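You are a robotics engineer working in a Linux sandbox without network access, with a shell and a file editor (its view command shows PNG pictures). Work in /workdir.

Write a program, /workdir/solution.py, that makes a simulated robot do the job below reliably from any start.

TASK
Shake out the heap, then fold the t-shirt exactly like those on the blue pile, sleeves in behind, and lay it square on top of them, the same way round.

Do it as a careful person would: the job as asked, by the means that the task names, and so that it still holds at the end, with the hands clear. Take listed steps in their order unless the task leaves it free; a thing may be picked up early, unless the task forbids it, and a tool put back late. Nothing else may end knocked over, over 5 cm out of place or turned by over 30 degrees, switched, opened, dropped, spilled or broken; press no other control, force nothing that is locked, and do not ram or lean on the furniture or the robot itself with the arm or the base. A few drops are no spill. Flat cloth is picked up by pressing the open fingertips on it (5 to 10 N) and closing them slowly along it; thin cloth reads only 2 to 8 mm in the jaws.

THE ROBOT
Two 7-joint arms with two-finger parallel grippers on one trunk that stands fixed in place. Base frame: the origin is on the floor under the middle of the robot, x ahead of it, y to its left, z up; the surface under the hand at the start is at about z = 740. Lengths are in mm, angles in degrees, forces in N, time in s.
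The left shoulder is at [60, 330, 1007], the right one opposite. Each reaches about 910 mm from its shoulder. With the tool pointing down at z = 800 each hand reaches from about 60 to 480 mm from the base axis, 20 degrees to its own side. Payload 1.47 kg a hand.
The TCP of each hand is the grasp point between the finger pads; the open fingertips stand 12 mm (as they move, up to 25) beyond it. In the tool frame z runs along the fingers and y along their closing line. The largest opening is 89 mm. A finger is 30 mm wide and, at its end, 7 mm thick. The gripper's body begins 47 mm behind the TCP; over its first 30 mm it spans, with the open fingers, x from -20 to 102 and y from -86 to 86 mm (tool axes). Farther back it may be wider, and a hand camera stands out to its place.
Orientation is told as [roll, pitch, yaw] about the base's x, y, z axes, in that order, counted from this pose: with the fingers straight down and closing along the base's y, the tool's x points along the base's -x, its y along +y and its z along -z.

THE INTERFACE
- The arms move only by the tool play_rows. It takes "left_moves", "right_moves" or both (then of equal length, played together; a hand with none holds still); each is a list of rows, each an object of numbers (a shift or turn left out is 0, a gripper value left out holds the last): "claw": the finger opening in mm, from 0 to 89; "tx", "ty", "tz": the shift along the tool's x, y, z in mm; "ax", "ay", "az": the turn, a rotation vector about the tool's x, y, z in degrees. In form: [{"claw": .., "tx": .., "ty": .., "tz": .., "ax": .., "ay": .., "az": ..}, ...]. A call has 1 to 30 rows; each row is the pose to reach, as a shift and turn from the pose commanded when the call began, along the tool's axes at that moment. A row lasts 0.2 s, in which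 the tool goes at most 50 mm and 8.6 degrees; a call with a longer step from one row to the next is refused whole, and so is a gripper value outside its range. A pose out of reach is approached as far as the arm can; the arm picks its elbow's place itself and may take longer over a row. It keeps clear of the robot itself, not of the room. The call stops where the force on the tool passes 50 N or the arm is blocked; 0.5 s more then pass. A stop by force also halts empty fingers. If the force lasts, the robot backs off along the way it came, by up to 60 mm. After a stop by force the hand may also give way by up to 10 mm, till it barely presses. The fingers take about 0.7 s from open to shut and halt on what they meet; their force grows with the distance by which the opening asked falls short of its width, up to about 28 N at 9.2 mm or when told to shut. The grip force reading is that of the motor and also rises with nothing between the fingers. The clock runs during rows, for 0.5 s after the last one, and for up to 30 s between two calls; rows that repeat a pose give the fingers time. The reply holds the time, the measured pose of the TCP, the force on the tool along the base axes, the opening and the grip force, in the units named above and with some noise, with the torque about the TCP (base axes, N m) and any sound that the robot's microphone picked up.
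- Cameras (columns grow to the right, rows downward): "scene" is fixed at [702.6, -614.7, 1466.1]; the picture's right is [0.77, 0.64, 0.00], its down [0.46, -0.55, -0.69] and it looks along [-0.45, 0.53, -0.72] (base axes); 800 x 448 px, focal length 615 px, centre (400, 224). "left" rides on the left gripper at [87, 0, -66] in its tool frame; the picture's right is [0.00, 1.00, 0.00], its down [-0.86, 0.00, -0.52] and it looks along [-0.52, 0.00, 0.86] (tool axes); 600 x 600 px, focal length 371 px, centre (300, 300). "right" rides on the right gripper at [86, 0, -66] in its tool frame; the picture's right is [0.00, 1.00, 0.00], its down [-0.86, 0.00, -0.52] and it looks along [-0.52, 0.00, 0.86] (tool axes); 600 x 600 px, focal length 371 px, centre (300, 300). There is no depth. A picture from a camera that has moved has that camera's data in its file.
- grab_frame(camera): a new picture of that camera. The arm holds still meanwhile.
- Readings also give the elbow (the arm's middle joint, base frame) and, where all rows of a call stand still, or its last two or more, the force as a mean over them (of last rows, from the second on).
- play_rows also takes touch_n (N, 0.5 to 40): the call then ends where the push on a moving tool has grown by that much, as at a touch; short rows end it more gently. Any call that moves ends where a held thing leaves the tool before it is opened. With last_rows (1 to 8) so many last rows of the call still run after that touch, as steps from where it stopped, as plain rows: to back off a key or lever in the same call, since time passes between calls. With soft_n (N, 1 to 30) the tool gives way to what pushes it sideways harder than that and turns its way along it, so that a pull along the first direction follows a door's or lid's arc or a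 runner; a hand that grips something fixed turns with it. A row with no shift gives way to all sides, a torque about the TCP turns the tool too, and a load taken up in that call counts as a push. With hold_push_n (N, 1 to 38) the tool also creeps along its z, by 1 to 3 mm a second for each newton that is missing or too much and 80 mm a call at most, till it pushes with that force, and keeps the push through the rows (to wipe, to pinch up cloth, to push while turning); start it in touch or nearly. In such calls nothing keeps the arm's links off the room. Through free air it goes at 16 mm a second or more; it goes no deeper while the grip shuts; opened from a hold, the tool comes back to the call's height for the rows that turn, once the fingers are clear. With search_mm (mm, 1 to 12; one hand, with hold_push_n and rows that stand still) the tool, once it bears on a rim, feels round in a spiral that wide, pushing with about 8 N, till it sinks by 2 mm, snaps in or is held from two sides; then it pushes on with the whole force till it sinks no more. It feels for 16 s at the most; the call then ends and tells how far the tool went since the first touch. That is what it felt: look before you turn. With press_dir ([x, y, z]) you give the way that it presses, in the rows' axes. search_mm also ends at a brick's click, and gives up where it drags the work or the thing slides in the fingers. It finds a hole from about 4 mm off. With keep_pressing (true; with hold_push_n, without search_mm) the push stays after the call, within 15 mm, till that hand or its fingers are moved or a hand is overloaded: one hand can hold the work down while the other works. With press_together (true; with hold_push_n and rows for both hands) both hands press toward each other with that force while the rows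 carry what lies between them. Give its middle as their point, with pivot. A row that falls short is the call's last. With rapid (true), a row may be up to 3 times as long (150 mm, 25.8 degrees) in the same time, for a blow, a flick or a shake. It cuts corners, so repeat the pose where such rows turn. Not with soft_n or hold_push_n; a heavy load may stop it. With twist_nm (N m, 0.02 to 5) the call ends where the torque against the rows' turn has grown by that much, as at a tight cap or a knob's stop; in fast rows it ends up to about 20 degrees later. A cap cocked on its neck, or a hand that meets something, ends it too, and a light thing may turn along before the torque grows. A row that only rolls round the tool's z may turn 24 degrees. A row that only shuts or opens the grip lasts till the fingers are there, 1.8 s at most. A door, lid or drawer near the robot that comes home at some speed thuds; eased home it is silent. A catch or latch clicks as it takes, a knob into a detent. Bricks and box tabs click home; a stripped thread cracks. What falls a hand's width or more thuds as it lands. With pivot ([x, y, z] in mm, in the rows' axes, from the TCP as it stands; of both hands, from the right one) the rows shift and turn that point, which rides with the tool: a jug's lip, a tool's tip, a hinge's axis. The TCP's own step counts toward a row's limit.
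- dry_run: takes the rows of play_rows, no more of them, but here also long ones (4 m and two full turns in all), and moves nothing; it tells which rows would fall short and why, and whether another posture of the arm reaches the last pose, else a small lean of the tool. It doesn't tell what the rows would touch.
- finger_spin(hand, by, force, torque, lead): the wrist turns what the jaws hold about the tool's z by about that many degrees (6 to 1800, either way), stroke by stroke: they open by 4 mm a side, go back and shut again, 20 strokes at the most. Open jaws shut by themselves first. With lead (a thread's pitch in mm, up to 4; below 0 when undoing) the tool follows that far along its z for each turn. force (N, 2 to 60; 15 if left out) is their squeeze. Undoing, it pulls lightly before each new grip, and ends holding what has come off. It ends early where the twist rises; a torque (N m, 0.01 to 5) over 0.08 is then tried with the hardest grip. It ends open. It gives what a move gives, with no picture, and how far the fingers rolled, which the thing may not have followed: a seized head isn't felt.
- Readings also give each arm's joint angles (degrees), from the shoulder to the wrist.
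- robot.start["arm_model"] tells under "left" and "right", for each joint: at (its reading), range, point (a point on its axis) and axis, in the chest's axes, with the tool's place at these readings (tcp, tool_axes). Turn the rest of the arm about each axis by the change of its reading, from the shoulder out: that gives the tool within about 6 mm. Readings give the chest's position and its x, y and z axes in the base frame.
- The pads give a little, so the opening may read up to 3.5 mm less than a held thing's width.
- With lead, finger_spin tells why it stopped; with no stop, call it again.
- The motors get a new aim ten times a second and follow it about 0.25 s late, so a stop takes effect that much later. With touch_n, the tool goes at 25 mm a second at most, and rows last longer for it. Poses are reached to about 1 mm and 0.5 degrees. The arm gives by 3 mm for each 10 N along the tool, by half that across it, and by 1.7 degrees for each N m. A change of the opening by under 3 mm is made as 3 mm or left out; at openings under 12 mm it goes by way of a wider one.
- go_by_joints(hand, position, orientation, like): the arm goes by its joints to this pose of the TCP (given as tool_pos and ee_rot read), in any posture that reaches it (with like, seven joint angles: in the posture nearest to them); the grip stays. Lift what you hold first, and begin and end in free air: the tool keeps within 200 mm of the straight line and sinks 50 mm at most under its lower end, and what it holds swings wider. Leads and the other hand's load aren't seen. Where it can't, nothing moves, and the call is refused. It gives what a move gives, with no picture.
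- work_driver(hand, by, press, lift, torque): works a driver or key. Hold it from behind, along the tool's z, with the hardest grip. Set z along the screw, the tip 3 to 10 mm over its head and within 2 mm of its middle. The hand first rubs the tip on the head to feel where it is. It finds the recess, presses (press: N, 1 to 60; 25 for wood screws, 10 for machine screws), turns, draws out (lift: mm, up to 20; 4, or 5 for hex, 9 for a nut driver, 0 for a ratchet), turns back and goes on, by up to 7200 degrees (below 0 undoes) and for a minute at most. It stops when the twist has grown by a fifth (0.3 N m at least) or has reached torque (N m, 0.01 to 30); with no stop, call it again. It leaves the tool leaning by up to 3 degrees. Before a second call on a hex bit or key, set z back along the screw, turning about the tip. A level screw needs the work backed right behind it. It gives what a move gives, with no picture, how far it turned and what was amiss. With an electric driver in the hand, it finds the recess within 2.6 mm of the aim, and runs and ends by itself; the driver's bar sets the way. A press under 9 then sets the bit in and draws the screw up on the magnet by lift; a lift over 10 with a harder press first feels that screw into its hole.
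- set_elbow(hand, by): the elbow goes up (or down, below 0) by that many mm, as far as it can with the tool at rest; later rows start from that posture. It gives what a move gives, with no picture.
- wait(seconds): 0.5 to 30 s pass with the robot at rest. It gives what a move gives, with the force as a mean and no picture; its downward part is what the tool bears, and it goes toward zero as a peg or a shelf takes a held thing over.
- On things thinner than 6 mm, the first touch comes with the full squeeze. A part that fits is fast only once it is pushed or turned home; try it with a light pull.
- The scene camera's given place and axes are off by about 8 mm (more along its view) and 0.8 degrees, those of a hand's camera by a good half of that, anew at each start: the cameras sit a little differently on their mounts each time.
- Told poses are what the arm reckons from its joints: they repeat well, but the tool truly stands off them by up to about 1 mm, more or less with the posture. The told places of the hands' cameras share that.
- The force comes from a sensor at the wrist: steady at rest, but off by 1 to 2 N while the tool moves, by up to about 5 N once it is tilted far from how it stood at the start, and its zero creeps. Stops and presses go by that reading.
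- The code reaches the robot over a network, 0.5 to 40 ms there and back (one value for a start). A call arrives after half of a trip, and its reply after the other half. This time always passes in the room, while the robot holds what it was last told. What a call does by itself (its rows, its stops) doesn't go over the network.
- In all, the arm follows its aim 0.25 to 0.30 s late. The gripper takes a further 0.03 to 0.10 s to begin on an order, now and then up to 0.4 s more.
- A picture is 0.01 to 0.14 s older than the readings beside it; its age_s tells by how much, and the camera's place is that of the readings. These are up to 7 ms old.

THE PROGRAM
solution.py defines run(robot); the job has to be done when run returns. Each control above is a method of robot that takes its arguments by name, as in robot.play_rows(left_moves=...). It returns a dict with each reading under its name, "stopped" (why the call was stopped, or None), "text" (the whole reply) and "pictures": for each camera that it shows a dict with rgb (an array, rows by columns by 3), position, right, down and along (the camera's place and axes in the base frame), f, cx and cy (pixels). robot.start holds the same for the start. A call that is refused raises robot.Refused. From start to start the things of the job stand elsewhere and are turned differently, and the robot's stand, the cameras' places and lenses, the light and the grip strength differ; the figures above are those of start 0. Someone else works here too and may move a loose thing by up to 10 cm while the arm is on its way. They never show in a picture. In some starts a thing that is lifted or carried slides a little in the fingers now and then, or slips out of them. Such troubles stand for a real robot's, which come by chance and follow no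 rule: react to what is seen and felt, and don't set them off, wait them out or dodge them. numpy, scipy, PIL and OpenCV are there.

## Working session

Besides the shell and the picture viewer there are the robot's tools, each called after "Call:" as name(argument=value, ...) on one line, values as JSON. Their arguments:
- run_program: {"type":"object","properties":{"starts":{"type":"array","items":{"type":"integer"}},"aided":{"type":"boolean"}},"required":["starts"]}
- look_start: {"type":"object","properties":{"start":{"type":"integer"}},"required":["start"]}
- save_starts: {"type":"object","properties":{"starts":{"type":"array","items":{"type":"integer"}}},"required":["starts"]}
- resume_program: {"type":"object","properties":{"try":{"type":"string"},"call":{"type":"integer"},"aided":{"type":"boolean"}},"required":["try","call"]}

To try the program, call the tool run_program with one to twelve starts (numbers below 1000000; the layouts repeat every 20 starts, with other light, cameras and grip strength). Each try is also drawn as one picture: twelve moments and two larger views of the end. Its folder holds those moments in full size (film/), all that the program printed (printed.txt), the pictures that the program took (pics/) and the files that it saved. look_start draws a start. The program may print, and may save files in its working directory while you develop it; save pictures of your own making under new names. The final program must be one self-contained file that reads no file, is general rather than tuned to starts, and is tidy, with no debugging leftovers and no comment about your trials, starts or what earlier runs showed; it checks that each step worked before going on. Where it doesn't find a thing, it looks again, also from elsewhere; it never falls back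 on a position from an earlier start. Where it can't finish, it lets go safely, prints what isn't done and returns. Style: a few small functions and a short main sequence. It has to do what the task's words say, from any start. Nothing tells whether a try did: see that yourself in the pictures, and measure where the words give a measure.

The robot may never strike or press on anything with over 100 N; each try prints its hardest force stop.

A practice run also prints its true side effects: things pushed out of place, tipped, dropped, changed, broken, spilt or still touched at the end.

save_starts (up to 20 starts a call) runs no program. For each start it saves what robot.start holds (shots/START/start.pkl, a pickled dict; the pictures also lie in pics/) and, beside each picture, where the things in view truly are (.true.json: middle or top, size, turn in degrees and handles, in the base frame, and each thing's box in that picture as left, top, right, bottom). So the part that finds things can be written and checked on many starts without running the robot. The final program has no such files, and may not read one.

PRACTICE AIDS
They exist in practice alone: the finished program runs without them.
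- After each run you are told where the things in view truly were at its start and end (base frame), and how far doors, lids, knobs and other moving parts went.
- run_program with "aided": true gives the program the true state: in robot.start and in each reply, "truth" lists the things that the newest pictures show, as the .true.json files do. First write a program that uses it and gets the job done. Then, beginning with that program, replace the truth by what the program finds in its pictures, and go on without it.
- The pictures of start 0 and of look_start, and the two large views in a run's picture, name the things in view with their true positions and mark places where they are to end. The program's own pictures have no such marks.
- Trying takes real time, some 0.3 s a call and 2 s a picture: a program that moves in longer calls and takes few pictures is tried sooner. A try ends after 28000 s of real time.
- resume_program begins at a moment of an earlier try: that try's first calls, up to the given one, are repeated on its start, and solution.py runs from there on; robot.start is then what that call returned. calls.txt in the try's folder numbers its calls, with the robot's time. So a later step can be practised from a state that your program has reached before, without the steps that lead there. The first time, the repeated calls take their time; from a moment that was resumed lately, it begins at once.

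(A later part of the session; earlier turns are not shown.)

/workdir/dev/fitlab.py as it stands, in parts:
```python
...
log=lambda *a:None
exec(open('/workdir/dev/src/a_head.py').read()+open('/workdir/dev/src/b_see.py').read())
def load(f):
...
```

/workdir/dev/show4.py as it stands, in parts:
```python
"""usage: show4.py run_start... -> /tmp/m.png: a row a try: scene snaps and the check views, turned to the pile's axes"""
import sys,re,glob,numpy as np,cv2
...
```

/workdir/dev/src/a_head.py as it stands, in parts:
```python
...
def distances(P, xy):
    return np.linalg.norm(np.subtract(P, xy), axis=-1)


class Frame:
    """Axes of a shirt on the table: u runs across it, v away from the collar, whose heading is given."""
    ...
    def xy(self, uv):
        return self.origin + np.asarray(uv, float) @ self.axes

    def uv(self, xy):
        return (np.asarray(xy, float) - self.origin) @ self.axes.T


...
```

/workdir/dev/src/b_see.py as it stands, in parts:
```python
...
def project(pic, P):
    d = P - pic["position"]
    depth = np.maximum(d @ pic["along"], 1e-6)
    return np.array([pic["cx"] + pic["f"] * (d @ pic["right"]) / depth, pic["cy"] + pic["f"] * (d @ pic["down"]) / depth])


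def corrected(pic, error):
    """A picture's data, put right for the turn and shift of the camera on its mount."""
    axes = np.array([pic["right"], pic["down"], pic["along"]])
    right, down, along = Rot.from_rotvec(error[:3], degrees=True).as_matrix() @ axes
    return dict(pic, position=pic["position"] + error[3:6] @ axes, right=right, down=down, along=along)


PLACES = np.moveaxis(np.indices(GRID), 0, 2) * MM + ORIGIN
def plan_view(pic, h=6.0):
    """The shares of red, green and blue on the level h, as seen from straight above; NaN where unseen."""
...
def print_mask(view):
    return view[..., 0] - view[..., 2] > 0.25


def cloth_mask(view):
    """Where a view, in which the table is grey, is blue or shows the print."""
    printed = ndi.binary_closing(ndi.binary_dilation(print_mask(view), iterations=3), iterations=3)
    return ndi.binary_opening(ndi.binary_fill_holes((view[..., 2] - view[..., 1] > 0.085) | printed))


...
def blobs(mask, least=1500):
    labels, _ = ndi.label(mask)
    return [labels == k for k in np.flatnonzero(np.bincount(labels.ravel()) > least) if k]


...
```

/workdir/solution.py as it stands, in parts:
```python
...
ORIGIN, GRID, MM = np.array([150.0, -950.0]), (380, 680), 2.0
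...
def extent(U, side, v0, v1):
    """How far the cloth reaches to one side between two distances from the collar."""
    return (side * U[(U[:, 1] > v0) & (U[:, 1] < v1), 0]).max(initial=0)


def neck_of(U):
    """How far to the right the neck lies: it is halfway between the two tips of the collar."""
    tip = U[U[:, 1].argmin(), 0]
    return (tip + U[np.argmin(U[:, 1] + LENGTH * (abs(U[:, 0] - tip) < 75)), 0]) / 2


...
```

Call:
run_program(starts=[200,201,202,203,204,205,206,207,208,209,210,211], aided=false)

```text
start 200: the program ran to its end; ended at 617 s after 262 calls; force stops 0; side effects: none; picture: runs/067_start200/film.png
truly, at the start (base frame, mm): blue painting t-shirt middle [512.0, -259.0, 772.0], its own corners (two of the hem, then the upper outer ends) [[591.0, -254.0, 741.0], [519.0, -263.0, 741.0], [463.0, -161.0, 741.0], [567.0, -336.0, 741.0]], the middle of its top edge [428.0, -237.0, 745.0], 21% lying open; folded painting t-shirt middle [370.0, 54.0, 771.0], turned -113.0 degrees; folded painting t-shirt middle [379.0, 58.0, 750.0], turned -116.0 degrees
truly, at the end (base frame, mm): blue painting t-shirt middle [356.0, 72.0, 797.0], its own corners (two of the hem, then the upper outer ends) [[423.0, 85.0, 799.0], [399.0, 10.0, 787.0], [401.0, 39.0, 787.0], [417.0, 92.0, 791.0]], the middle of its top edge [463.0, 18.0, 783.0], 28% lying open; folded painting t-shirt middle [370.0, 54.0, 771.0], turned -113.0 degrees; folded painting t-shirt middle [379.0, 58.0, 750.0], turned -116.0 degrees

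start 201: the program ran to its end; ended at 821 s after 331 calls; force stops 0; side effects: none; picture: runs/067_start201/film.png
truly, at the start (base frame, mm): blue painting t-shirt middle [512.0, -209.0, 772.0], its own corners (two of the hem, then the upper outer ends) [[591.0, -205.0, 741.0], [519.0, -214.0, 741.0], [463.0, -111.0, 741.0], [567.0, -286.0, 741.0]], the middle of its top edge [428.0, -187.0, 745.0], 21% lying open; folded painting t-shirt middle [422.0, 51.0, 771.0], turned -109.0 degrees; folded painting t-shirt middle [432.0, 54.0, 750.0], turned -112.0 degrees; washing basket middle [785.0, 124.0, 782.0], turned 92.0 degrees
truly, at the end (base frame, mm): blue painting t-shirt middle [408.0, 55.0, 798.0], its own corners (two of the hem, then the upper outer ends) [[467.0, 78.0, 803.0], [451.0, 6.0, 789.0], [440.0, 12.0, 790.0], [452.0, 50.0, 794.0]], the middle of its top edge [510.0, -6.0, 783.0], 28% lying open; folded painting t-shirt middle [422.0, 51.0, 771.0], turned -109.0 degrees; folded painting t-shirt middle [432.0, 54.0, 750.0], turned -112.0 degrees

start 202: the program ran to its end; ended at 569 s after 243 calls; force stops 0; side effects: none; picture: runs/067_start202/film.png
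truly, at the start (base frame, mm): blue painting t-shirt middle [515.0, -263.0, 775.0], its own corners (two of the hem, then the upper outer ends) [[508.0, -307.0, 741.0], [488.0, -257.0, 742.0], [506.0, -147.0, 741.0], [573.0, -302.0, 741.0]], the middle of its top edge [516.0, -233.0, 796.0], 18% lying open; folded painting t-shirt middle [400.0, 73.0, 771.0], turned -82.0 degrees; folded painting t-shirt middle [411.0, 84.0, 750.0], turned -85.0 degrees
truly, at the end (base frame, mm): blue painting t-shirt middle [379.0, 72.0, 797.0], its own corners (two of the hem, then the upper outer ends) [[431.0, 163.0, 783.0], [466.0, 7.0, 788.0], [436.0, 53.0, 784.0], [407.0, 86.0, 782.0]], the middle of its top edge [501.0, 80.0, 783.0], 30% lying open; folded painting t-shirt middle [399.0, 73.0, 771.0], turned -82.0 degrees; folded painting t-shirt middle [411.0, 84.0, 750.0], turned -85.0 degrees

start 203: the program ran to its end; ended at 483 s after 209 calls; force stops 0; side effects: none; picture: runs/067_start203/film.png
truly, at the start (base frame, mm): blue painting t-shirt middle [518.0, -291.0, 772.0], its own corners (two of the hem, then the upper outer ends) [[439.0, -295.0, 741.0], [511.0, -286.0, 741.0], [567.0, -389.0, 741.0], [463.0, -214.0, 741.0]], the middle of its top edge [602.0, -313.0, 745.0], 20% lying open; folded painting t-shirt middle [371.0, -23.0, 771.0], turned -75.0 degrees; folded painting t-shirt middle [381.0, -11.0, 750.0], turned -78.0 degrees
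truly, at the end (base frame, mm): blue painting t-shirt middle [355.0, -29.0, 801.0], its own corners (two of the hem, then the upper outer ends) [[389.0, 34.0, 793.0], [402.0, -47.0, 794.0], [411.0, -52.0, 786.0], [386.0, 14.0, 789.0]], the middle of its top edge [476.0, -3.0, 783.0], 27% lying open; folded painting t-shirt middle [371.0, -23.0, 771.0], turned -75.0 degrees; folded painting t-shirt middle [381.0, -11.0, 750.0], turned -78.0 degrees

start 204: the program ran to its end; ended at 1144 s after 474 calls; force stops 0; side effects: none; picture: runs/067_start204/film.png
truly, at the start (base frame, mm): blue painting t-shirt middle [515.0, -137.0, 775.0], its own corners (two of the hem, then the upper outer ends) [[522.0, -93.0, 741.0], [542.0, -143.0, 742.0], [525.0, -252.0, 741.0], [457.0, -97.0, 741.0]], the middle of its top edge [514.0, -167.0, 796.0], 18% lying open; folded painting t-shirt middle [431.0, 165.0, 771.0], turned -104.0 degrees; folded painting t-shirt middle [441.0, 164.0, 750.0], turned -107.0 degrees
truly, at the end (base frame, mm): blue painting t-shirt middle [417.0, 179.0, 800.0], its own corners (two of the hem, then the upper outer ends) [[490.0, 206.0, 798.0], [455.0, 144.0, 787.0], [464.0, 159.0, 790.0], [446.0, 168.0, 787.0]], the middle of its top edge [536.0, 150.0, 783.0], 29% lying open; folded painting t-shirt middle [431.0, 165.0, 771.0], turned -104.0 degrees; folded painting t-shirt middle [441.0, 164.0, 750.0], turned -107.0 degrees

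start 205: the program ran to its end; ended at 587 s after 253 calls; force stops 0; side effects: none; picture: runs/067_start205/film.png
truly, at the start (base frame, mm): blue painting t-shirt middle [515.0, -187.0, 775.0], its own corners (two of the hem, then the upper outer ends) [[522.0, -143.0, 741.0], [542.0, -193.0, 742.0], [525.0, -303.0, 741.0], [457.0, -147.0, 741.0]], the middle of its top edge [514.0, -217.0, 796.0], 18% lying open; folded painting t-shirt middle [437.0, 121.0, 771.0], turned -76.0 degrees; folded painting t-shirt middle [447.0, 133.0, 750.0], turned -79.0 degrees
truly, at the end (base frame, mm): blue painting t-shirt middle [422.0, 119.0, 800.0], its own corners (two of the hem, then the upper outer ends) [[491.0, 185.0, 794.0], [500.0, 100.0, 788.0], [472.0, 117.0, 786.0], [461.0, 150.0, 787.0]], the middle of its top edge [533.0, 139.0, 791.0], 27% lying open; folded painting t-shirt middle [437.0, 121.0, 771.0], turned -76.0 degrees; folded painting t-shirt middle [447.0, 133.0, 750.0], turned -79.0 degrees

start 206: the program ran to its end; ended at 657 s after 266 calls; force stops 0; side effects: none; picture: runs/067_start206/film.png
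truly, at the start (base frame, mm): blue painting t-shirt middle [515.0, -263.0, 775.0], its own corners (two of the hem, then the upper outer ends) [[508.0, -307.0, 741.0], [488.0, -257.0, 742.0], [506.0, -147.0, 741.0], [573.0, -302.0, 741.0]], the middle of its top edge [516.0, -233.0, 796.0], 18% lying open; folded painting t-shirt middle [350.0, 76.0, 771.0], turned -83.0 degrees; folded painting t-shirt middle [362.0, 85.0, 750.0], turned -86.0 degrees; washing basket middle [807.0, 50.0, 782.0], turned 90.0 degrees
truly, at the end (base frame, mm): blue painting t-shirt middle [335.0, 82.0, 798.0], its own corners (two of the hem, then the upper outer ends) [[393.0, 138.0, 793.0], [371.0, 39.0, 790.0], [386.0, 54.0, 784.0], [374.0, 89.0, 800.0]], the middle of its top edge [452.0, 99.0, 783.0], 29% lying open; folded painting t-shirt middle [350.0, 76.0, 771.0], turned -83.0 degrees; folded painting t-shirt middle [362.0, 85.0, 750.0], turned -86.0 degrees

start 207: the program ran to its end; ended at 762 s after 319 calls; force stops 0; side effects: none; picture: runs/067_start207/film.png
truly, at the start (base frame, mm): blue painting t-shirt middle [518.0, -241.0, 772.0], its own corners (two of the hem, then the upper outer ends) [[439.0, -245.0, 741.0], [511.0, -236.0, 741.0], [568.0, -339.0, 741.0], [463.0, -164.0, 741.0]], the middle of its top edge [602.0, -263.0, 745.0], 20% lying open; folded painting t-shirt middle [379.0, 36.0, 771.0], turned -61.0 degrees; washing basket middle [792.0, 75.0, 782.0], turned 91.0 degrees
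truly, at the end (base frame, mm): blue painting t-shirt middle [357.0, 34.0, 799.0], its own corners (two of the hem, then the upper outer ends) [[404.0, 84.0, 789.0], [404.0, 14.0, 793.0], [419.0, 18.0, 782.0], [412.0, 33.0, 786.0]], the middle of its top edge [458.0, 102.0, 783.0], 29% lying open; folded painting t-shirt middle [379.0, 36.0, 771.0], turned -61.0 degrees; folded painting t-shirt middle [386.0, 41.0, 750.0], turned -64.0 degrees

start 208: the program ran to its end; ended at 602 s after 261 calls; force stops 0; side effects: none; picture: runs/067_start208/film.png
truly, at the start (base frame, mm): blue painting t-shirt middle [512.0, -259.0, 772.0], its own corners (two of the hem, then the upper outer ends) [[591.0, -254.0, 741.0], [519.0, -263.0, 741.0], [463.0, -161.0, 741.0], [567.0, -336.0, 741.0]], the middle of its top edge [428.0, -237.0, 745.0], 21% lying open; folded painting t-shirt middle [347.0, 98.0, 771.0], turned -89.0 degrees; folded painting t-shirt middle [357.0, 102.0, 750.0], turned -91.0 degrees; washing basket middle [802.0, 51.0, 782.0], turned 92.0 degrees
truly, at the end (base frame, mm): blue painting t-shirt middle [329.0, 106.0, 798.0], its own corners (two of the hem, then the upper outer ends) [[411.0, 161.0, 788.0], [363.0, 97.0, 786.0], [378.0, 97.0, 783.0], [386.0, 145.0, 804.0]], the middle of its top edge [461.0, 99.0, 785.0], 30% lying open; folded painting t-shirt middle [347.0, 98.0, 771.0], turned -89.0 degrees; folded painting t-shirt middle [357.0, 102.0, 750.0], turned -91.0 degrees

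start 209: the program ran to its end; ended at 483 s after 211 calls; force stops 0; side effects: none; picture: runs/067_start209/film.png
truly, at the start (base frame, mm): blue painting t-shirt middle [518.0, -241.0, 772.0], its own corners (two of the hem, then the upper outer ends) [[439.0, -245.0, 741.0], [511.0, -236.0, 741.0], [568.0, -339.0, 741.0], [463.0, -164.0, 741.0]], the middle of its top edge [602.0, -263.0, 745.0], 20% lying open; folded painting t-shirt middle [392.0, 62.0, 771.0], turned -63.0 degrees; folded painting t-shirt middle [399.0, 67.0, 750.0], turned -66.0 degrees; washing basket middle [773.0, 106.0, 782.0], turned 85.0 degrees
truly, at the end (base frame, mm): blue painting t-shirt middle [382.0, 62.0, 798.0], its own corners (two of the hem, then the upper outer ends) [[422.0, 125.0, 787.0], [433.0, 63.0, 789.0], [437.0, 79.0, 783.0], [407.0, 84.0, 795.0]], the middle of its top edge [491.0, 117.0, 782.0], 30% lying open; folded painting t-shirt middle [392.0, 62.0, 771.0], turned -63.0 degrees; folded painting t-shirt middle [399.0, 67.0, 750.0], turned -66.0 degrees

start 210: the program ran to its end; ended at 1037 s after 429 calls; force stops 0; side effects: none; picture: runs/067_start210/film.png
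truly, at the start (base frame, mm): blue painting t-shirt middle [512.0, -259.0, 772.0], its own corners (two of the hem, then the upper outer ends) [[591.0, -254.0, 741.0], [519.0, -263.0, 741.0], [463.0, -161.0, 741.0], [567.0, -336.0, 741.0]], the middle of its top edge [428.0, -237.0, 745.0], 21% lying open; folded painting t-shirt middle [406.0, 41.0, 771.0], turned -70.0 degrees; folded painting t-shirt middle [414.0, 51.0, 750.0], turned -73.0 degrees; washing basket middle [771.0, 63.0, 782.0], turned 68.0 degrees
truly, at the end (base frame, mm): blue painting t-shirt middle [391.0, 31.0, 800.0], its own corners (two of the hem, then the upper outer ends) [[437.0, 97.0, 783.0], [443.0, 33.0, 798.0], [445.0, 49.0, 783.0], [416.0, 75.0, 803.0]], the middle of its top edge [512.0, 61.0, 783.0], 29% lying open; folded painting t-shirt middle [406.0, 41.0, 771.0], turned -70.0 degrees; folded painting t-shirt middle [414.0, 51.0, 750.0], turned -73.0 degrees

start 211: the program ran to its end; ended at 588 s after 251 calls; force stops 0; side effects: none; picture: runs/067_start211/film.png
truly, at the start (base frame, mm): blue painting t-shirt middle [512.0, -209.0, 772.0], its own corners (two of the hem, then the upper outer ends) [[591.0, -205.0, 741.0], [519.0, -214.0, 741.0], [463.0, -111.0, 741.0], [567.0, -286.0, 741.0]], the middle of its top edge [428.0, -187.0, 745.0], 21% lying open; folded painting t-shirt middle [481.0, 62.0, 771.0], turned -77.0 degrees; folded painting t-shirt middle [492.0, 74.0, 750.0], turned -80.0 degrees; washing basket middle [798.0, 136.0, 782.0], turned 90.0 degrees
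truly, at the end (base frame, mm): blue painting t-shirt middle [464.0, 63.0, 798.0], its own corners (two of the hem, then the upper outer ends) [[512.0, 130.0, 786.0], [516.0, 42.0, 789.0], [528.0, 49.0, 782.0], [512.0, 50.0, 790.0]], the middle of its top edge [580.0, 88.0, 783.0], 28% lying open; folded painting t-shirt middle [481.0, 62.0, 771.0], turned -77.0 degrees; folded painting t-shirt middle [492.0, 74.0, 750.0], turned -80.0 degrees
```

```bash
cd /workdir; ls runs/067_start200/pics | head -20; cat runs/067_start200/pics/$(ls runs/067_start200/pics | grep right.json | tail -1); cat runs/067_*/printed.txt; ls runs/067_start200
```

```text
000_left.json
000_left.png
000_right.json
000_right.png
000_scene.json
000_scene.png
005_right.json
005_right.png
013_right.json
013_right.png
016_right.json
016_right.png
018_right.json
018_right.png
021_right.json
021_right.png
024_right.json
024_right.png
027_right.json
027_right.png
{"position": [412.7, 49.9, 1279.3], "right": [-0.0018, -1.0, -0.0034], "down": [-0.9812, 0.0011, 0.1931], "along": [-0.193, 0.0036, -0.9812], "f": 371.4, "cx": 300.0, "cy": 300.0, "age_s": 0.048}calls.txt
film
film.png
pics
printed.txt
solution.py
```

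```bash
cd /workdir; cat > dev/judge.py <<'E'
"""usage: judge.py RUN -> /tmp/m.png and the extents of each finished stack in the true frame of the pile's top shirt"""
import sys,glob,json,re
log=lambda *a:None
exec(open('/workdir/dev/src/a_head.py').read()+open('/workdir/dev/src/b_see.py').read())
PILES={0:(370,54,-113),1:(422,51,-109),2:(400,73,-82),3:(371,-23,-75),4:(431,165,-104),5:(437,121,-76),6:(350,76,-83),7:(379,36,-61),8:(347,98,-89),9:(392,62,-63),10:(406,41,-70),11:(481,62,-77),12:(345,48,-89),13:(468,146,-84),14:(397,115,-111),15:(398,49,-83),16:(392,6,-104),17:(372,12,-97),18:(430,110,-78),19:(436,58,-105)}
def load(f):
    p={k:np.array(v) for k,v in json.load(open(f[:-3]+'json')).items()}; p['rgb']=cv2.imread(f)[...,::-1].astype('f4'); return p
T=[]
for d in sorted(sum((glob.glob(f'/workdir/runs/{r}_start*') for r in sys.argv[1:]),[])):
    s=int(d.split('start')[1]); x,y,a=PILES[s%20]; pile=Frame((x,y),a+90)
    F=sorted(glob.glob(d+'/pics/*_right.png'))[1:]
    col=3*np.nanmedian(plan_view(load(F[0]))[60:280],axis=(0,1)); bal=lambda p:dict(p,rgb=p['rgb']/col)
    views=[]
    for f in F[:6]:
        p=bal(load(f)); pr=PLACES[print_mask(plan_view(p,41))&(distances(PLACES,pile.origin)<115)]
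        if len(pr)>450: views.append((p,project(p,np.r_[pr.mean(0),781]),len(pr)))
    m=max(v[2] for v in views); views=[v for v in views if v[2]>.85*m]
    fit=least_squares(lambda x:np.r_[np.ravel([(project(corrected(p,x),np.r_[x[6:],781])-q)/.4 for p,q,_ in views]),x[:3]/.5,x[3:6]/5],np.r_[np.zeros(6),pile.origin])
    pic=corrected(load(F[-1]),fit.x[:6]); sc=0.8
    j,i=np.meshgrid((np.arange(400)-200)*sc,(np.arange(400)-200)*sc); UV=np.dstack([j,i])
    # the shirt's outline lies about 20 mm over the pile at the fold and 5 mm at the collar
    P=np.dstack([pile.xy(UV),781+np.interp(i,[-114,-40],[4,18])]); u,v=project(pic,P).astype('f4')-.5
    im=cv2.remap(pic['rgb'],u,v,cv2.INTER_CUBIC); b=cv2.GaussianBlur(im+1,(0,0),1)/col; b/=b.sum(2,keepdims=True)
    mask=max(blobs(cloth_mask(b)),key=lambda p:p[200,200]); U=UV[mask]
    print(s,'u',U[:,0].min().round(),U[:,0].max().round(),'v',U[:,1].min().round(),U[:,1].max().round(),'size',np.ptp(U,axis=0).round(),'print',UV[print_mask(b)&mask].mean(0).round(),'pile print',pile.uv(fit.x[6:]).round())
    t=np.clip(im*170/np.percentile(im[mask][:,2],60),0,255).astype('u1')[...,::-1].copy()
    for a_,b_ in((-1,-1),(1,-1),(1,1),(-1,1)): cv2.drawMarker(t,(int(200+a_*94.5/sc),int(200+b_*114.5/sc)),(0,255,255),cv2.MARKER_CROSS,12)
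    cv2.rectangle(t,(int(200-109.5/sc),int(200-129.5/sc)),(int(200+109.5/sc),int(200+129.5/sc)),(0,0,255),1)
    cv2.putText(t,str(s),(3,395),0,0.6,(0,255,255)); T.append(t)
T+=[np.zeros_like(T[0])]*(-len(T)%4)
cv2.imwrite('/tmp/m.png',np.vstack([np.hstack(T[k:k+4]) for k in range(0,len(T),4)]))
E
python3 dev/judge.py 067; python3 - <<'E'
exec(open('/workdir/dev/src/a_head.py').read())
N={200:(370,54,-113,463,18),201:(422,51,-109,510,-6),202:(400,73,-82,501,80),203:(371,-23,-75,476,-3),204:(431,165,-104,536,150),205:(437,121,-76,533,139),206:(350,76,-83,452,99),207:(379,36,-61,458,102),208:(347,98,-89,461,99),209:(392,62,-63,491,117),210:(406,41,-70,512,61),211:(481,62,-77,580,88)}
for s,(x,y,a,p,q) in N.items(): print(s,Frame((x,y),a+90).uv((p,q)).round())
E
```

```text
200 u -105.0 86.0 v -117.0 127.0 size [190. 244.] print [-1. 30.] pile print [ 1. 37.]
201 u -92.0 94.0 v -123.0 122.0 size [186. 245.] print [14. 23.] pile print [ 0. 35.]
202 u -106.0 100.0 v -115.0 127.0 size [206. 242.] print [ 0. 28.] pile print [-0. 38.]
203 u -102.0 86.0 v -119.0 121.0 size [187. 240.] print [ 1. 31.] pile print [-2. 38.]
204 u -105.0 93.0 v -122.0 118.0 size [198. 239.] print [-1. 23.] pile print [ 0. 35.]
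205 u -94.0 88.0 v -116.0 119.0 size [182. 235.] print [ 8. 28.] pile print [-1. 37.]
206 u -108.0 86.0 v -115.0 120.0 size [194. 235.] print [-10.  15.] pile print [-0. 37.]
207 u -104.0 88.0 v -118.0 127.0 size [192. 246.] print [-7. 34.] pile print [-1. 38.]
208 u -109.0 93.0 v -123.0 122.0 size [202. 246.] print [-6. 34.] pile print [ 2. 36.]
209 u -106.0 94.0 v -126.0 121.0 size [201. 246.] print [ 1. 15.] pile print [-2. 37.]
210 u -102.0 99.0 v -115.0 126.0 size [202. 242.] print [-1. 36.] pile print [-3. 38.]
211 u -102.0 88.0 v -118.0 122.0 size [190. 241.] print [ 2. 25.] pile print [-0. 36.]
200 [  -3. -100.]
201 [  25. -102.]
202 [   7. -101.]
203 [   8. -107.]
204 [ -11. -106.]
205 [  6. -98.]
206 [ -10. -104.]
207 [ -19. -101.]
208 [   1. -114.]
209 [  -4. -113.]
210 [  17. -106.]
211 [  -3. -102.]
```

View /tmp/m.png

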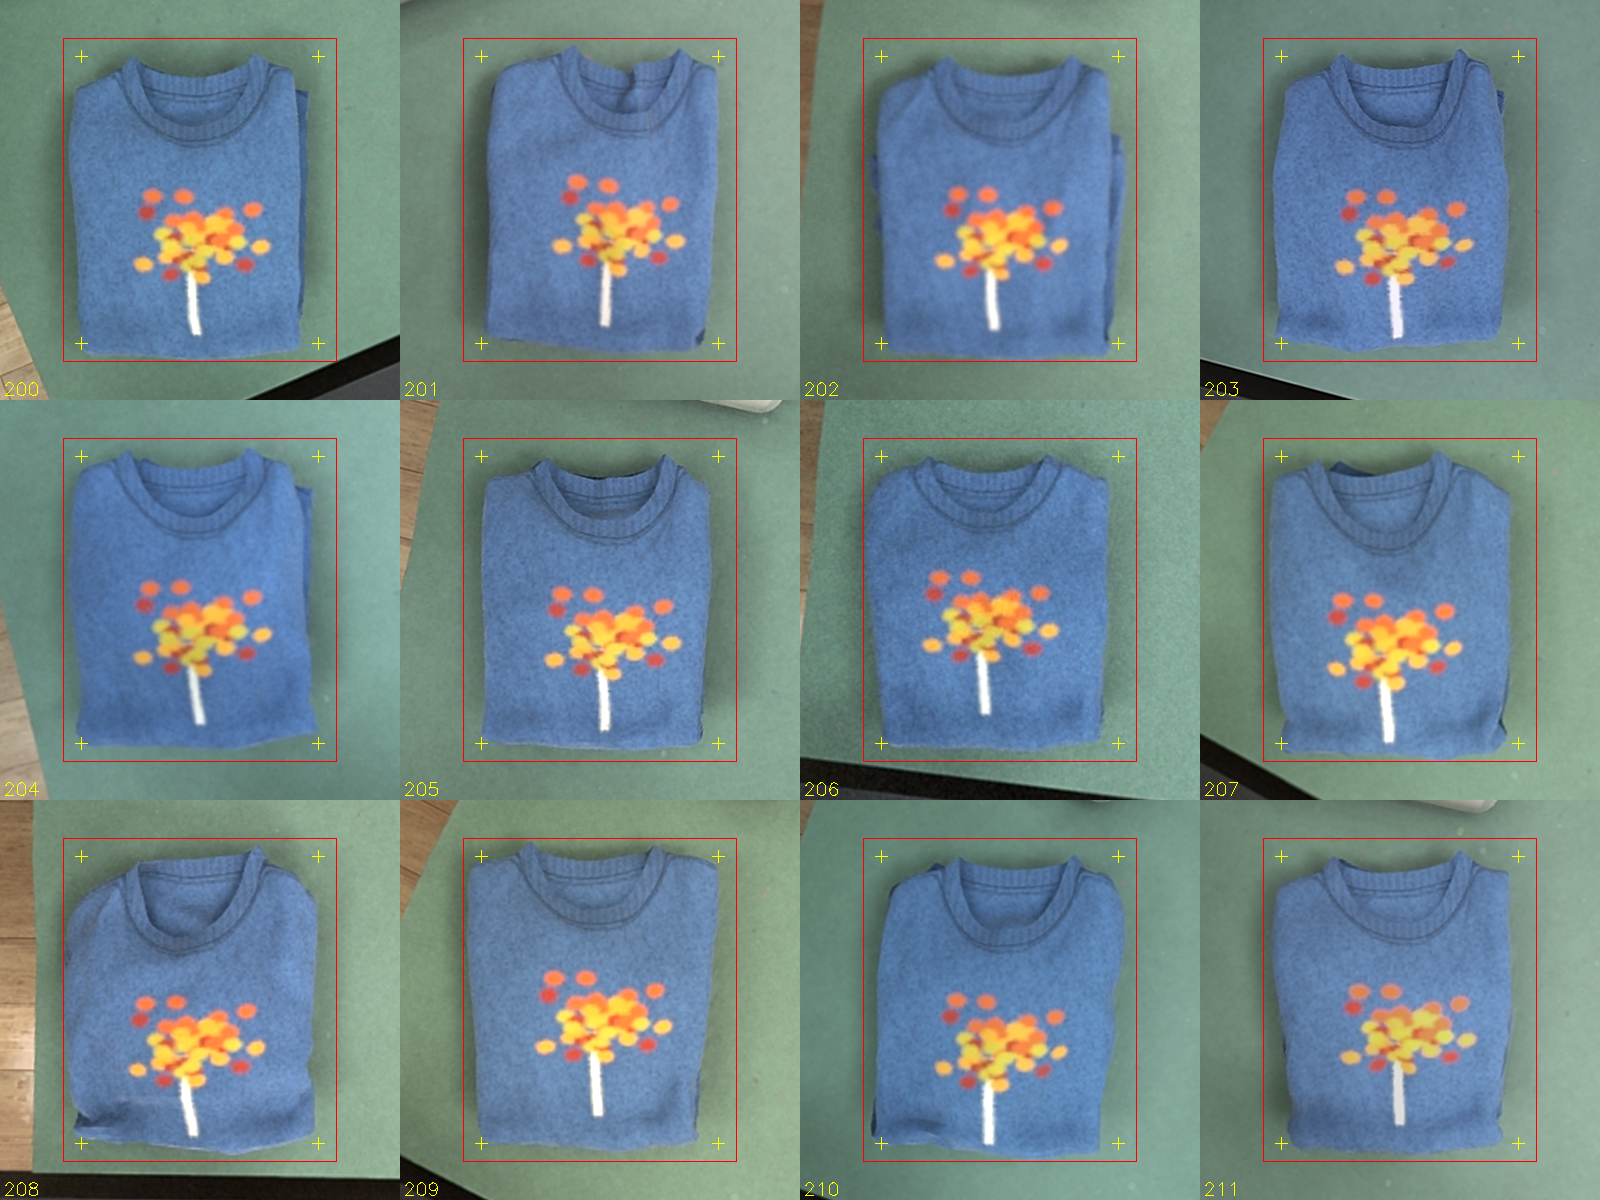

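```bash
cd /workdir; cp solution.py dev/final_067.py; cp -r dev/src dev/src_067; cat > /tmp/neck.py <<'E'
exec(open('/workdir/dev/fitlab.py').read().split("def fit2")[0])
for f in sorted(glob.glob('runs/06[456]_start*/log.txt')):
    d=f.rsplit('/',1)[0]
    for l in open(f):
        m=re.match(r'#(\d+) look',l)
        if m: last=int(m[1])
        n=[float(x) for x in re.findall(r"-?\d+\.?\d*",l)]
        if l.startswith('pile?') and 150<n[3]<300 and n[4]<300: pile=Frame(n[:2],n[2])
        if l.startswith('CHECK'): chk=n
        if l.startswith('RESULT'):
            r=ast.literal_eval(l[7:]); v=load(f'{d}/raw_{last:03d}.png')
            mask=max(blobs(cloth_mask(v)),key=lambda p:p[tuple(((pile.origin-ORIGIN)/MM).astype(int))]*p.sum()); U=pile.uv(PLACES[mask])
            C=np.array(r['corners']); top=C[C[:,1]<0]
            sh=(extent(U,1,-85,-60)-extent(U,-1,-85,-60))/2
            box=np.ptp(U,axis=0).prod()
            print(d[5:],'true neck',r['neck'][0],'seen',round(neck_of(U)+r['est'][0][0]),'| vs shoulders: true',r['neck'][0]-top[:,0].mean(),'seen',round(neck_of(U)-sh),'fill',round(len(U)*4/box,3),'top',r['top'])
E
python3 /tmp/neck.py
```

```text
064_start80 true neck 13.0 seen 17 | vs shoulders: true 18.5 seen 21 fill 0.891 top 826.0
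064_start81 true neck 10.0 seen -7 | vs shoulders: true 16.0 seen 2 fill 0.892 top 827.0
064_start82 true neck 48.0 seen -30 | vs shoulders: true 40.5 seen -31 fill 0.885 top 837.0
064_start84 true neck 5.0 seen 3 | vs shoulders: true -5.5 seen 2 fill 0.896 top 823.0
064_start85 true neck 18.0 seen 6 | vs shoulders: true 10.0 seen 4 fill 0.873 top 828.0
064_start86 true neck 6.0 seen -4 | vs shoulders: true 9.5 seen -3 fill 0.876 top 829.0
064_start88 true neck 30.0 seen 10 | vs shoulders: true 20.5 seen 4 fill 0.893 top 828.0
064_start89 true neck 9.0 seen 8 | vs shoulders: true 13.5 seen 14 fill 0.907 top 822.0
064_start94 true neck -3.0 seen -6 | vs shoulders: true -4.5 seen -3 fill 0.895 top 822.0
065_start102 true neck 5.0 seen -2 | vs shoulders: true 1.5 seen 1 fill 0.889 top 826.0
065_start103 true neck 12.0 seen 5 | vs shoulders: true 5.0 seen 10 fill 0.885 top 822.0
065_start108 true neck 1.0 seen 3 | vs shoulders: true -5.0 seen 1 fill 0.864 top 819.0
065_start109 true neck -4.0 seen -7 | vs shoulders: true -7.0 seen -4 fill 0.91 top 820.0
065_start110 true neck 18.0 seen 10 | vs shoulders: true 13.0 seen 12 fill 0.929 top 825.0
065_start111 true neck 26.0 seen 24 | vs shoulders: true 13.5 seen 16 fill 0.839 top 821.0
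065_start112 true neck 3.0 seen 4 | vs shoulders: true 0.0 seen 5 fill 0.935 top 819.0
065_start114 true neck 16.0 seen 17 | vs shoulders: true 1.5 seen 14 fill 0.901 top 823.0
065_start115 true neck -1.0 seen -8 | vs shoulders: true 1.0 seen -8 fill 0.905 top 827.0
065_start117 true neck 7.0 seen 11 | vs shoulders: true -9.0 seen 3 fill 0.87 top 824.0
065_start117 true neck 3.0 seen 0 | vs shoulders: true 6.0 seen 5 fill 0.883 top 829.0
065_start119 true neck 12.0 seen 13 | vs shoulders: true 1.5 seen 4 fill 0.9 top 821.0
066_start120 true neck -12.0 seen -13 | vs shoulders: true 7.0 seen -1 fill 0.872 top 827.0
066_start121 true neck -3.0 seen -8 | vs shoulders: true 6.5 seen 1 fill 0.879 top 831.0
066_start123 true neck 3.0 seen 4 | vs shoulders: true -8.0 seen 0 fill 0.88 top 828.0
066_start124 true neck -4.0 seen -3 | vs shoulders: true 0.0 seen 1 fill 0.914 top 825.0
066_start125 true neck -4.0 seen -4 | vs shoulders: true 0.5 seen 3 fill 0.909 top 827.0
066_start126 true neck 4.0 seen 2 | vs shoulders: true -4.5 seen 0 fill 0.882 top 819.0
066_start127 true neck -6.0 seen -10 | vs shoulders: true -2.0 seen 2 fill 0.904 top 828.0
066_start131 true neck 16.0 seen -5 | vs shoulders: true 28.5 seen -2 fill 0.871 top 830.0
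066_start133 true neck 1.0 seen 0 | vs shoulders: true 9.0 seen 8 fill 0.912 top 822.0
066_start136 true neck 7.0 seen 4 | vs shoulders: true 15.5 seen 14 fill 0.9 top 825.0
066_start138 true neck -3.0 seen -7 | vs shoulders: true -7.0 seen -7 fill 0.878 top 826.0
066_start153 true neck -14.0 seen -19 | vs shoulders: true -10.5 seen -10 fill 0.902 top 829.0
```

```bash
cd /workdir; ls; cmp solution.py dev/final_067.py && echo same; diff -r dev/src dev/src_067 && echo srcsame; wc -l solution.py
```

```text
dev
pics
runs
shots
solution.py
start0
same
srcsame
754 solution.py
```

```bash
cd /workdir; sed -n 1,380p solution.py
```

```text
"""Shake out a heaped T-shirt, fold it like those on the pile and lay it on top of them.

Places on the table are (x, y) in the base frame; heights (h) are those of the fingertips over the table.
"""
from contextlib import suppress
from functools import partial
from itertools import permutations

import cv2
import numpy as np
from scipy import ndimage as ndi
from scipy.optimize import least_squares, minimize
from scipy.spatial.transform import Rotation as Rot

HANDS = ("left", "right")
SHOULDER = {"left": np.array([60.0, 330.0, 1007.0]), "right": np.array([60.0, -330.0, 1007.0])}
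DOWN = np.diag([-1.0, 1.0, -1.0])
ELBOW_UP = [0, 0, 0, 80, 0, 80, 0]
ROW_KEYS = ("tx", "ty", "tz", "ax", "ay", "az", "claw")
TABLE = 740.0
# Plan views of the table: the place of their first cell, their size in cells, and mm per cell.
ORIGIN, GRID, MM = np.array([150.0, -950.0]), (380, 680), 2.0
# A T-shirt lying open: half its width, its length, and the way from its collar to the middle of its print.
BODY, LENGTH, PRINT = 160, 428, 144
# The edges that always lie true (neck, shoulders and sides, not sleeves or hem), as (across, down from the collar).
EDGES = [((0, 12), (54, 0)), ((54, 0), (136, 45)), ((BODY, 200), (BODY, LENGTH - 35))]
OUTLINE = np.vstack([np.linspace(a, b, int(np.hypot(*np.subtract(a, b)) / 8)) * [side, 1] for a, b in EDGES for side in (1, -1)])
ATTEMPTS, SHAKES = 5, 32


class Mishap(Exception):
    """A step did not work."""


class Missed(Mishap):
    """The fingers shut on nothing; the shirt still lies as it did."""


class Askew(Mishap):
    """The shirt lies on the pile, but not neatly."""


# ---------------------------------------------------------------- geometry

def heading(v):
    return np.degrees(np.arctan2(v[1], v[0]))


def unit(degrees):
    return np.array([np.cos(np.radians(degrees)), np.sin(np.radians(degrees))])


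def wrap(angle, period=360):
    return (angle + period / 2) % period - period / 2


def distances(P, xy):
    return np.linalg.norm(np.subtract(P, xy), axis=-1)


class Frame:
    """Axes of a shirt on the table: u runs across it, v away from the collar, whose heading is given."""

    def __init__(self, origin, collar):
        self.origin, self.collar = np.array(origin, float), collar
        self.axes = np.array([unit(collar - 90), -unit(collar)])

    def xy(self, uv):
        return self.origin + np.asarray(uv, float) @ self.axes

    def uv(self, xy):
        return (np.asarray(xy, float) - self.origin) @ self.axes.T


def ori(toward, tilt=0, spin=0):
    """Tool axes with the fingers tilted toward a heading; the camera faces that heading plus the spin."""
    return Rot.from_euler("ZYZ", [toward, 180 - tilt, 180 - spin], degrees=True).as_matrix()


def to_tips(R):
    """From the TCP to where the shut fingertips meet the table: with their lower corner, if they tilt."""
    return 25 * R[:, 2] - 13 * np.clip(4 * R[2, 0], -1, 1) * R[:, 0]


def tips(xy, h, R):
    """The pose that puts the fingertips h over a place."""
    return np.array([xy[0], xy[1], TABLE + h]) - to_tips(R), R


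def outward(hand, xy):
    return heading(xy - SHOULDER[hand][:2])


def in_reach(hand, p, R, limit=622):
    flange = p - 247 * R[:, 2] - SHOULDER[hand]
    along = flange @ R[:, 2]
    return np.linalg.norm(flange) > 212 and np.hypot(along, np.linalg.norm(flange - along * R[:, 2]) - 76) < limit


def aim(hand, xy, h, face):
    """A pose for carrying: the camera faces the given heading, the tool tilts only as far as reach needs."""
    out = outward(hand, xy)
    for tilt in sorted(range(-30, 66, 2), key=abs):
        pose = tips(xy, h, ori(out, tilt, face - out))
        if in_reach(hand, *pose):
            return pose
    raise Mishap(f"a place is out of the {hand} hand's reach")


def pinch_aim(hand, xy, face, best_tilt=0):
    """Tool axes for pinching: both fingertips level, and facing as nearly the given way as reach allows."""
    out = outward(hand, xy)
    face = out + wrap(face - out)
    for k in np.linspace(0, 1, 6):
        for tilt in sorted(range(-24, int(31 + 15 * k), 2), key=lambda tilt: abs(tilt - best_tilt)):
            R = ori(face + k * (out - face), tilt)
            if in_reach(hand, *tips(xy, 0, R), 628):
                return R
    raise Mishap(f"a part of the shirt is out of the {hand} hand's reach")


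def side_by_side(toward, roll, tilt, lean):
    """Tool axes for two hands close together in a V, cameras outward, closing along a heading and leaning toward it."""
    turn = Rot.from_rotvec(-np.radians(lean) * np.r_[unit(toward + 90), 0]).as_matrix()
    return {"left": turn @ ori(toward - 90, tilt - roll, 180), "right": turn @ ori(toward + 90, tilt + roll, 180)}


# ---------------------------------------------------------------- pictures

def project(pic, P):
    d = P - pic["position"]
    depth = np.maximum(d @ pic["along"], 1e-6)
    return np.array([pic["cx"] + pic["f"] * (d @ pic["right"]) / depth, pic["cy"] + pic["f"] * (d @ pic["down"]) / depth])


def corrected(pic, error):
    """A picture's data, put right for the turn and shift of the camera on its mount."""
    axes = np.array([pic["right"], pic["down"], pic["along"]])
    right, down, along = Rot.from_rotvec(error[:3], degrees=True).as_matrix() @ axes
    return dict(pic, position=pic["position"] + error[3:6] @ axes, right=right, down=down, along=along)


PLACES = np.moveaxis(np.indices(GRID), 0, 2) * MM + ORIGIN


def plan_view(pic, h=6.0):
    """The shares of red, green and blue on the level h, as seen from straight above; NaN where unseen."""
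    u, v = project(pic, np.dstack([PLACES, np.full(GRID, TABLE + h)])).astype("f4") - 0.5
    rgb = cv2.GaussianBlur(pic["rgb"].astype("f4") + 1, (0, 0), 0.7)
    rgb = cv2.remap(rgb, u, v, cv2.INTER_LINEAR, borderValue=(np.nan,) * 3)
    total = rgb.sum(2, keepdims=True)
    return rgb / np.where(total > 45, total, np.nan)


def print_mask(view):
    return view[..., 0] - view[..., 2] > 0.25


def cloth_mask(view):
    """Where a view, in which the table is grey, is blue or shows the print."""
    printed = ndi.binary_closing(ndi.binary_dilation(print_mask(view), iterations=3), iterations=3)
    return ndi.binary_opening(ndi.binary_fill_holes((view[..., 2] - view[..., 1] > 0.085) | printed))


def marks_on(mask, view):
    """The places on a patch of cloth that are far less blue than the rest of it."""
    blueness = view[..., 2] - view[..., 0]
    return PLACES[ndi.binary_erosion(mask, iterations=3) & (blueness < np.nanmedian(blueness[mask]) / 2)]


def blobs(mask, least=1500):
    labels, _ = ndi.label(mask)
    return [labels == k for k in np.flatnonzero(np.bincount(labels.ravel()) > least) if k]


def box_of(mask, collar):
    """The frame in the middle of a patch's tightest rectangle, near the given heading, and its size."""
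    P = PLACES[mask]
    middle, _, angle = cv2.minAreaRect(P.astype("f4"))
    frame = Frame(middle, collar + wrap(angle - collar, 90))
    return frame, np.ptp(frame.uv(P), axis=0)


def tip_of(P, score):
    """A place just inside the cloth's best-scoring tip, and the heading in which that tip points."""
    end = P[score.argmax()]
    d = distances(P, end)
    return P[d < 32].mean(0), heading(end - P[d < 70].mean(0))


def find_hem(P, marks):
    """The frame in the middle of the hem and the hem's two corners, if the lower body lies spread out."""
    best, found = 0.84, None
    for down in range(0, 360, 10):
        a, b = (P[(P @ unit(down + side)).argmax()] for side in (-45, 45))
        half = np.linalg.norm(a - b) / 2
        frame = Frame((a + b) / 2, heading(b - a) + 90)
        U = frame.uv(P)
        inside = np.sum((U[:, 1] > -150) & (U[:, 1] < 8) & (abs(U[:, 0]) < half + 15)) * MM ** 2
        score = min(inside / (300 * half + 1), inside / (np.sum(U[:, 1] > -150) * MM ** 2), 1)
        # Other edges may look much the same, but they differ in length and in where the print lies from them.
        score -= max(half - BODY + 6, 0) / 100 + max(BODY - 25 - half, 0) / 200
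        score -= len(marks) > 40 and max(distances(frame.uv(marks).mean(0), [0, PRINT - LENGTH]) - 80, 0) / 500
        just_held = abs(wrap(frame.collar)) < 45  # then all of the shirt's length has to lie beyond it
        if score > best and not (just_held and ends_at(U, 0)[0] > 75 - LENGTH):
            best, found = score, (frame, [P[distances(P, corner) < 30].mean(0) for corner in (a, b)])
    return found if len(P) * MM ** 2 > 0.68 * 2 * BODY * LENGTH else None


def fit_outline(mask, start, least_u=-np.inf):
    """The frame that lays the shirt's outline, from least_u on, on the patch, and its misfit."""
    depth = (ndi.distance_transform_edt(~mask) - ndi.distance_transform_edt(mask)) * MM
    outline = OUTLINE[OUTLINE[:, 0] > least_u]

    def frame(x):
        return Frame(Frame(x[:2], x[2] / 4).xy([0, -LENGTH / 2]), x[2] / 4)

    def misfit(x):
        return ndi.map_coordinates(depth, ((frame(x).xy(outline) - ORIGIN) / MM).T, order=1, mode="nearest")

    x = np.r_[start.xy([0, LENGTH / 2]), 4 * start.collar]
    for softness in (20, 6):
        simplex = x + np.vstack([np.zeros(3), 20 * np.eye(3)])
        x = minimize(lambda x: np.log1p((misfit(x) / softness) ** 2).mean(), x, method="Nelder-Mead",
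                     options=dict(initial_simplex=simplex, xatol=0.3, fatol=1e-4)).x
    return frame(x), np.percentile(abs(misfit(x)), 90)


def extent(U, side, v0, v1):
    """How far the cloth reaches to one side between two distances from the collar."""
    return (side * U[(U[:, 1] > v0) & (U[:, 1] < v1), 0]).max(initial=0)


def neck_of(U):
    """How far to the right the neck lies: it is halfway between the two tips of the collar."""
    tip = U[U[:, 1].argmin(), 0]
    return (tip + U[np.argmin(U[:, 1] + LENGTH * (abs(U[:, 0] - tip) < 75)), 0]) / 2


def centred(frame, mask, marks):
    """Whether the neck and the print lie where they belong in a shirt's frame."""
    return (len(marks) > 300 and abs(neck_of(frame.uv(PLACES[mask]))) < 16
            and (abs(frame.uv(marks).mean(0) - [0, PRINT]) < [17, 10]).all())


def ends_at(U, u):
    """Where the cloth begins and ends along a line that runs down the shirt."""
    v = U[abs(U[:, 0] - u) < 8, 1]
    return v.min(initial=LENGTH), v.max(initial=0)


# ---------------------------------------------------------------- arms

class Arms:
    def __init__(self, robot):
        self.robot, self.last = robot, robot.start

    def pose(self, hand):
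        turn = Rot.from_euler("xyz", self.last[hand + "_ee_rot"], degrees=True).as_matrix()
        return np.array(self.last[hand + "_tool_pos"], float), turn @ DOWN

    def tip(self, hand):
        p, R = self.pose(hand)
        return p + to_tips(R) - [0, 0, TABLE]

    def holds(self, hand):
        return 1 < self.last[hand + "_gripper_width"] < 25

    def check_hold(self, hands):
        if not all(map(self.holds, hands)):
            raise Mishap("the shirt slipped out of the fingers")

    def call(self, control, **arguments):
        try:
            self.last = control(**arguments)
        except self.robot.Refused as refusal:
            raise Mishap(f"a move was refused: {refusal}") from refusal

    def travel(self, hand, p, R):
        """Go by the joints, into the plain elbow-up posture."""
        turn = Rot.from_matrix(R @ DOWN).as_euler("xyz", degrees=True)
        self.call(self.robot.go_by_joints, hand=hand, position=p.tolist(), orientation=turn.tolist(), like=ELBOW_UP)

    def play(self, paths, claw=None, **how):
        """Play a list of poses for each hand, a row a pose, with one opening for all rows or one for each."""
        count = max(map(len, paths.values()))
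        claws = np.empty((count, 0)) if claw is None else np.broadcast_to(claw, count)[:, None]
        for first in range(0, count, 30):
            moves = {}
            for hand, path in paths.items():
                p0, R0 = self.pose(hand)
                rows = [[*(p - p0) @ R0, *Rot.from_matrix(R0.T @ R).as_rotvec(degrees=True), *opening]
                        for (p, R), opening in list(zip(path, claws))[first:first + 30]]
                moves[hand + "_moves"] = [dict(zip(ROW_KEYS, map(float, row))) for row in rows]
            self.call(self.robot.play_rows, **moves, **how)
            if self.last["stopped"] and "touch_n" in how:
                return
            if self.last["stopped"]:
                raise Mishap(self.last["stopped"])

    def move(self, ways, step=44, slack=15, **how):
        """Move the hands together through their lists of poses, in straight lines."""
        now = {hand: self.pose(hand) for hand in ways}
        paths = {hand: [] for hand in ways}
        for poses in zip(*ways.values()):
            goal = dict(zip(ways, poses))
            shift = {hand: goal[hand][0] - now[hand][0] for hand in ways}
            turn = {hand: Rot.from_matrix(now[hand][1].T @ goal[hand][1]).as_rotvec() for hand in ways}
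            n = 1 + int(max(distances([*shift.values()], 0).max() / step, np.degrees(distances([*turn.values()], 0)).max() / 7.3))
            for hand, (p, R) in now.items():
                paths[hand] += [(p + shift[hand] * k / n, R @ Rot.from_rotvec(turn[hand] * k / n).as_matrix())
                                for k in range(1, n + 1)]
            now = goal
        self.play(paths, **how)
        if "touch_n" not in how and any(distances(self.pose(hand)[0], now[hand][0]) > slack for hand in ways):
            raise Mishap("a hand fell short of its aim")

    def move_both(self, poses, **how):
        self.move({hand: [pair[hand] for pair in poses] for hand in HANDS}, **how)

    def park(self, hand, pose):
        """Go to a pose in free air with open fingers, and there untwist the arm if its posture has drifted."""
        self.move({hand: [pose]}, slack=60, claw=89)
        if abs(self.last[hand + "_joint angles"][2]) > 80:
            self.travel(hand, *pose)

    def shift(self, shifts, **how):
        self.move({hand: [(self.pose(hand)[0] + d, self.pose(hand)[1])] for hand, d in shifts.items()}, **how)

    def grip(self, hands, claw, **how):
        self.play({hand: [self.pose(hand)] for hand in hands}, claw, **how)

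    def pinch(self, goals, opening, above=40):
        """Press the open fingertips on the cloth at each hand's place, and shut them along it."""
        for hand, (xy, R) in reversed(goals.items()):
            h = above + 40 if in_reach(hand, *tips(xy, above + 40, R), 635) else above
            self.move({hand: [tips(xy, h, R)]}, claw=opening)
        self.move({hand: [tips(xy, above, R)] for hand, (xy, R) in goals.items()})
        for hand, (xy, R) in goals.items():
            self.move({hand: [tips(xy, -15, R)]}, touch_n=3)
            claws = [*range(opening - 14, 15, -14), 0]
            self.play({hand: [self.pose(hand)] * len(claws)}, claws, hold_push_n=7, press_dir=(-R[2]).tolist())
        if any(self.last[hand + "_grasp_force"] < 15 for hand in goals):
            self.grip(goals, 0)
        if not all(map(self.holds, goals)):
            self.let_go(goals)
            raise Missed("the fingers did not get hold of the shirt")

    def shake(self, hands, times, drop=120):
        poses = {hand: self.pose(hand) for hand in hands}
        self.play({hand: ([(p - [0, 0, drop], R)] * 2 + [(p, R)] * 2) * times for hand, (p, R) in poses.items()}, rapid=True)
        self.check_hold(hands)

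    def let_go(self, hands, opening=36):
        self.grip(hands, opening)
        self.shift({hand: ([0, 0, 40] - 50 * self.pose(hand)[1][:, 2]) * (self.tip(hand)[2] < 200) for hand in hands}, slack=60)


# ---------------------------------------------------------------- the table and what is on it

LEFT_ASIDE = tips((300, 520), 340, ori(30, 10))


class Scene:
    """Finds the pile, the free part of the table and the shirt with the right hand's camera."""

    def __init__(self, arms):
        self.arms, self.error, self.colour, self.top = arms, np.zeros(6), None, 40.0
        arms.travel("left", *LEFT_ASIDE)
        arms.travel("right", *tips((408, -150), 565, ori(0, 20)))
        self.find_pile([(408, -150), (408, -20), (408, -350)])
        self.feel_top()
        self.calibrate()
        self.find_pile_again()
        self.find_room()

    def look(self, xy, h=565, R=ori(0, 20)):
        """A picture from over a place, with its colours so balanced that the table is grey."""
        self.arms.park("right", tips(xy, h, R))
        pic = corrected(self.arms.robot.grab_frame(camera="right")["pictures"]["right"], self.error)
```

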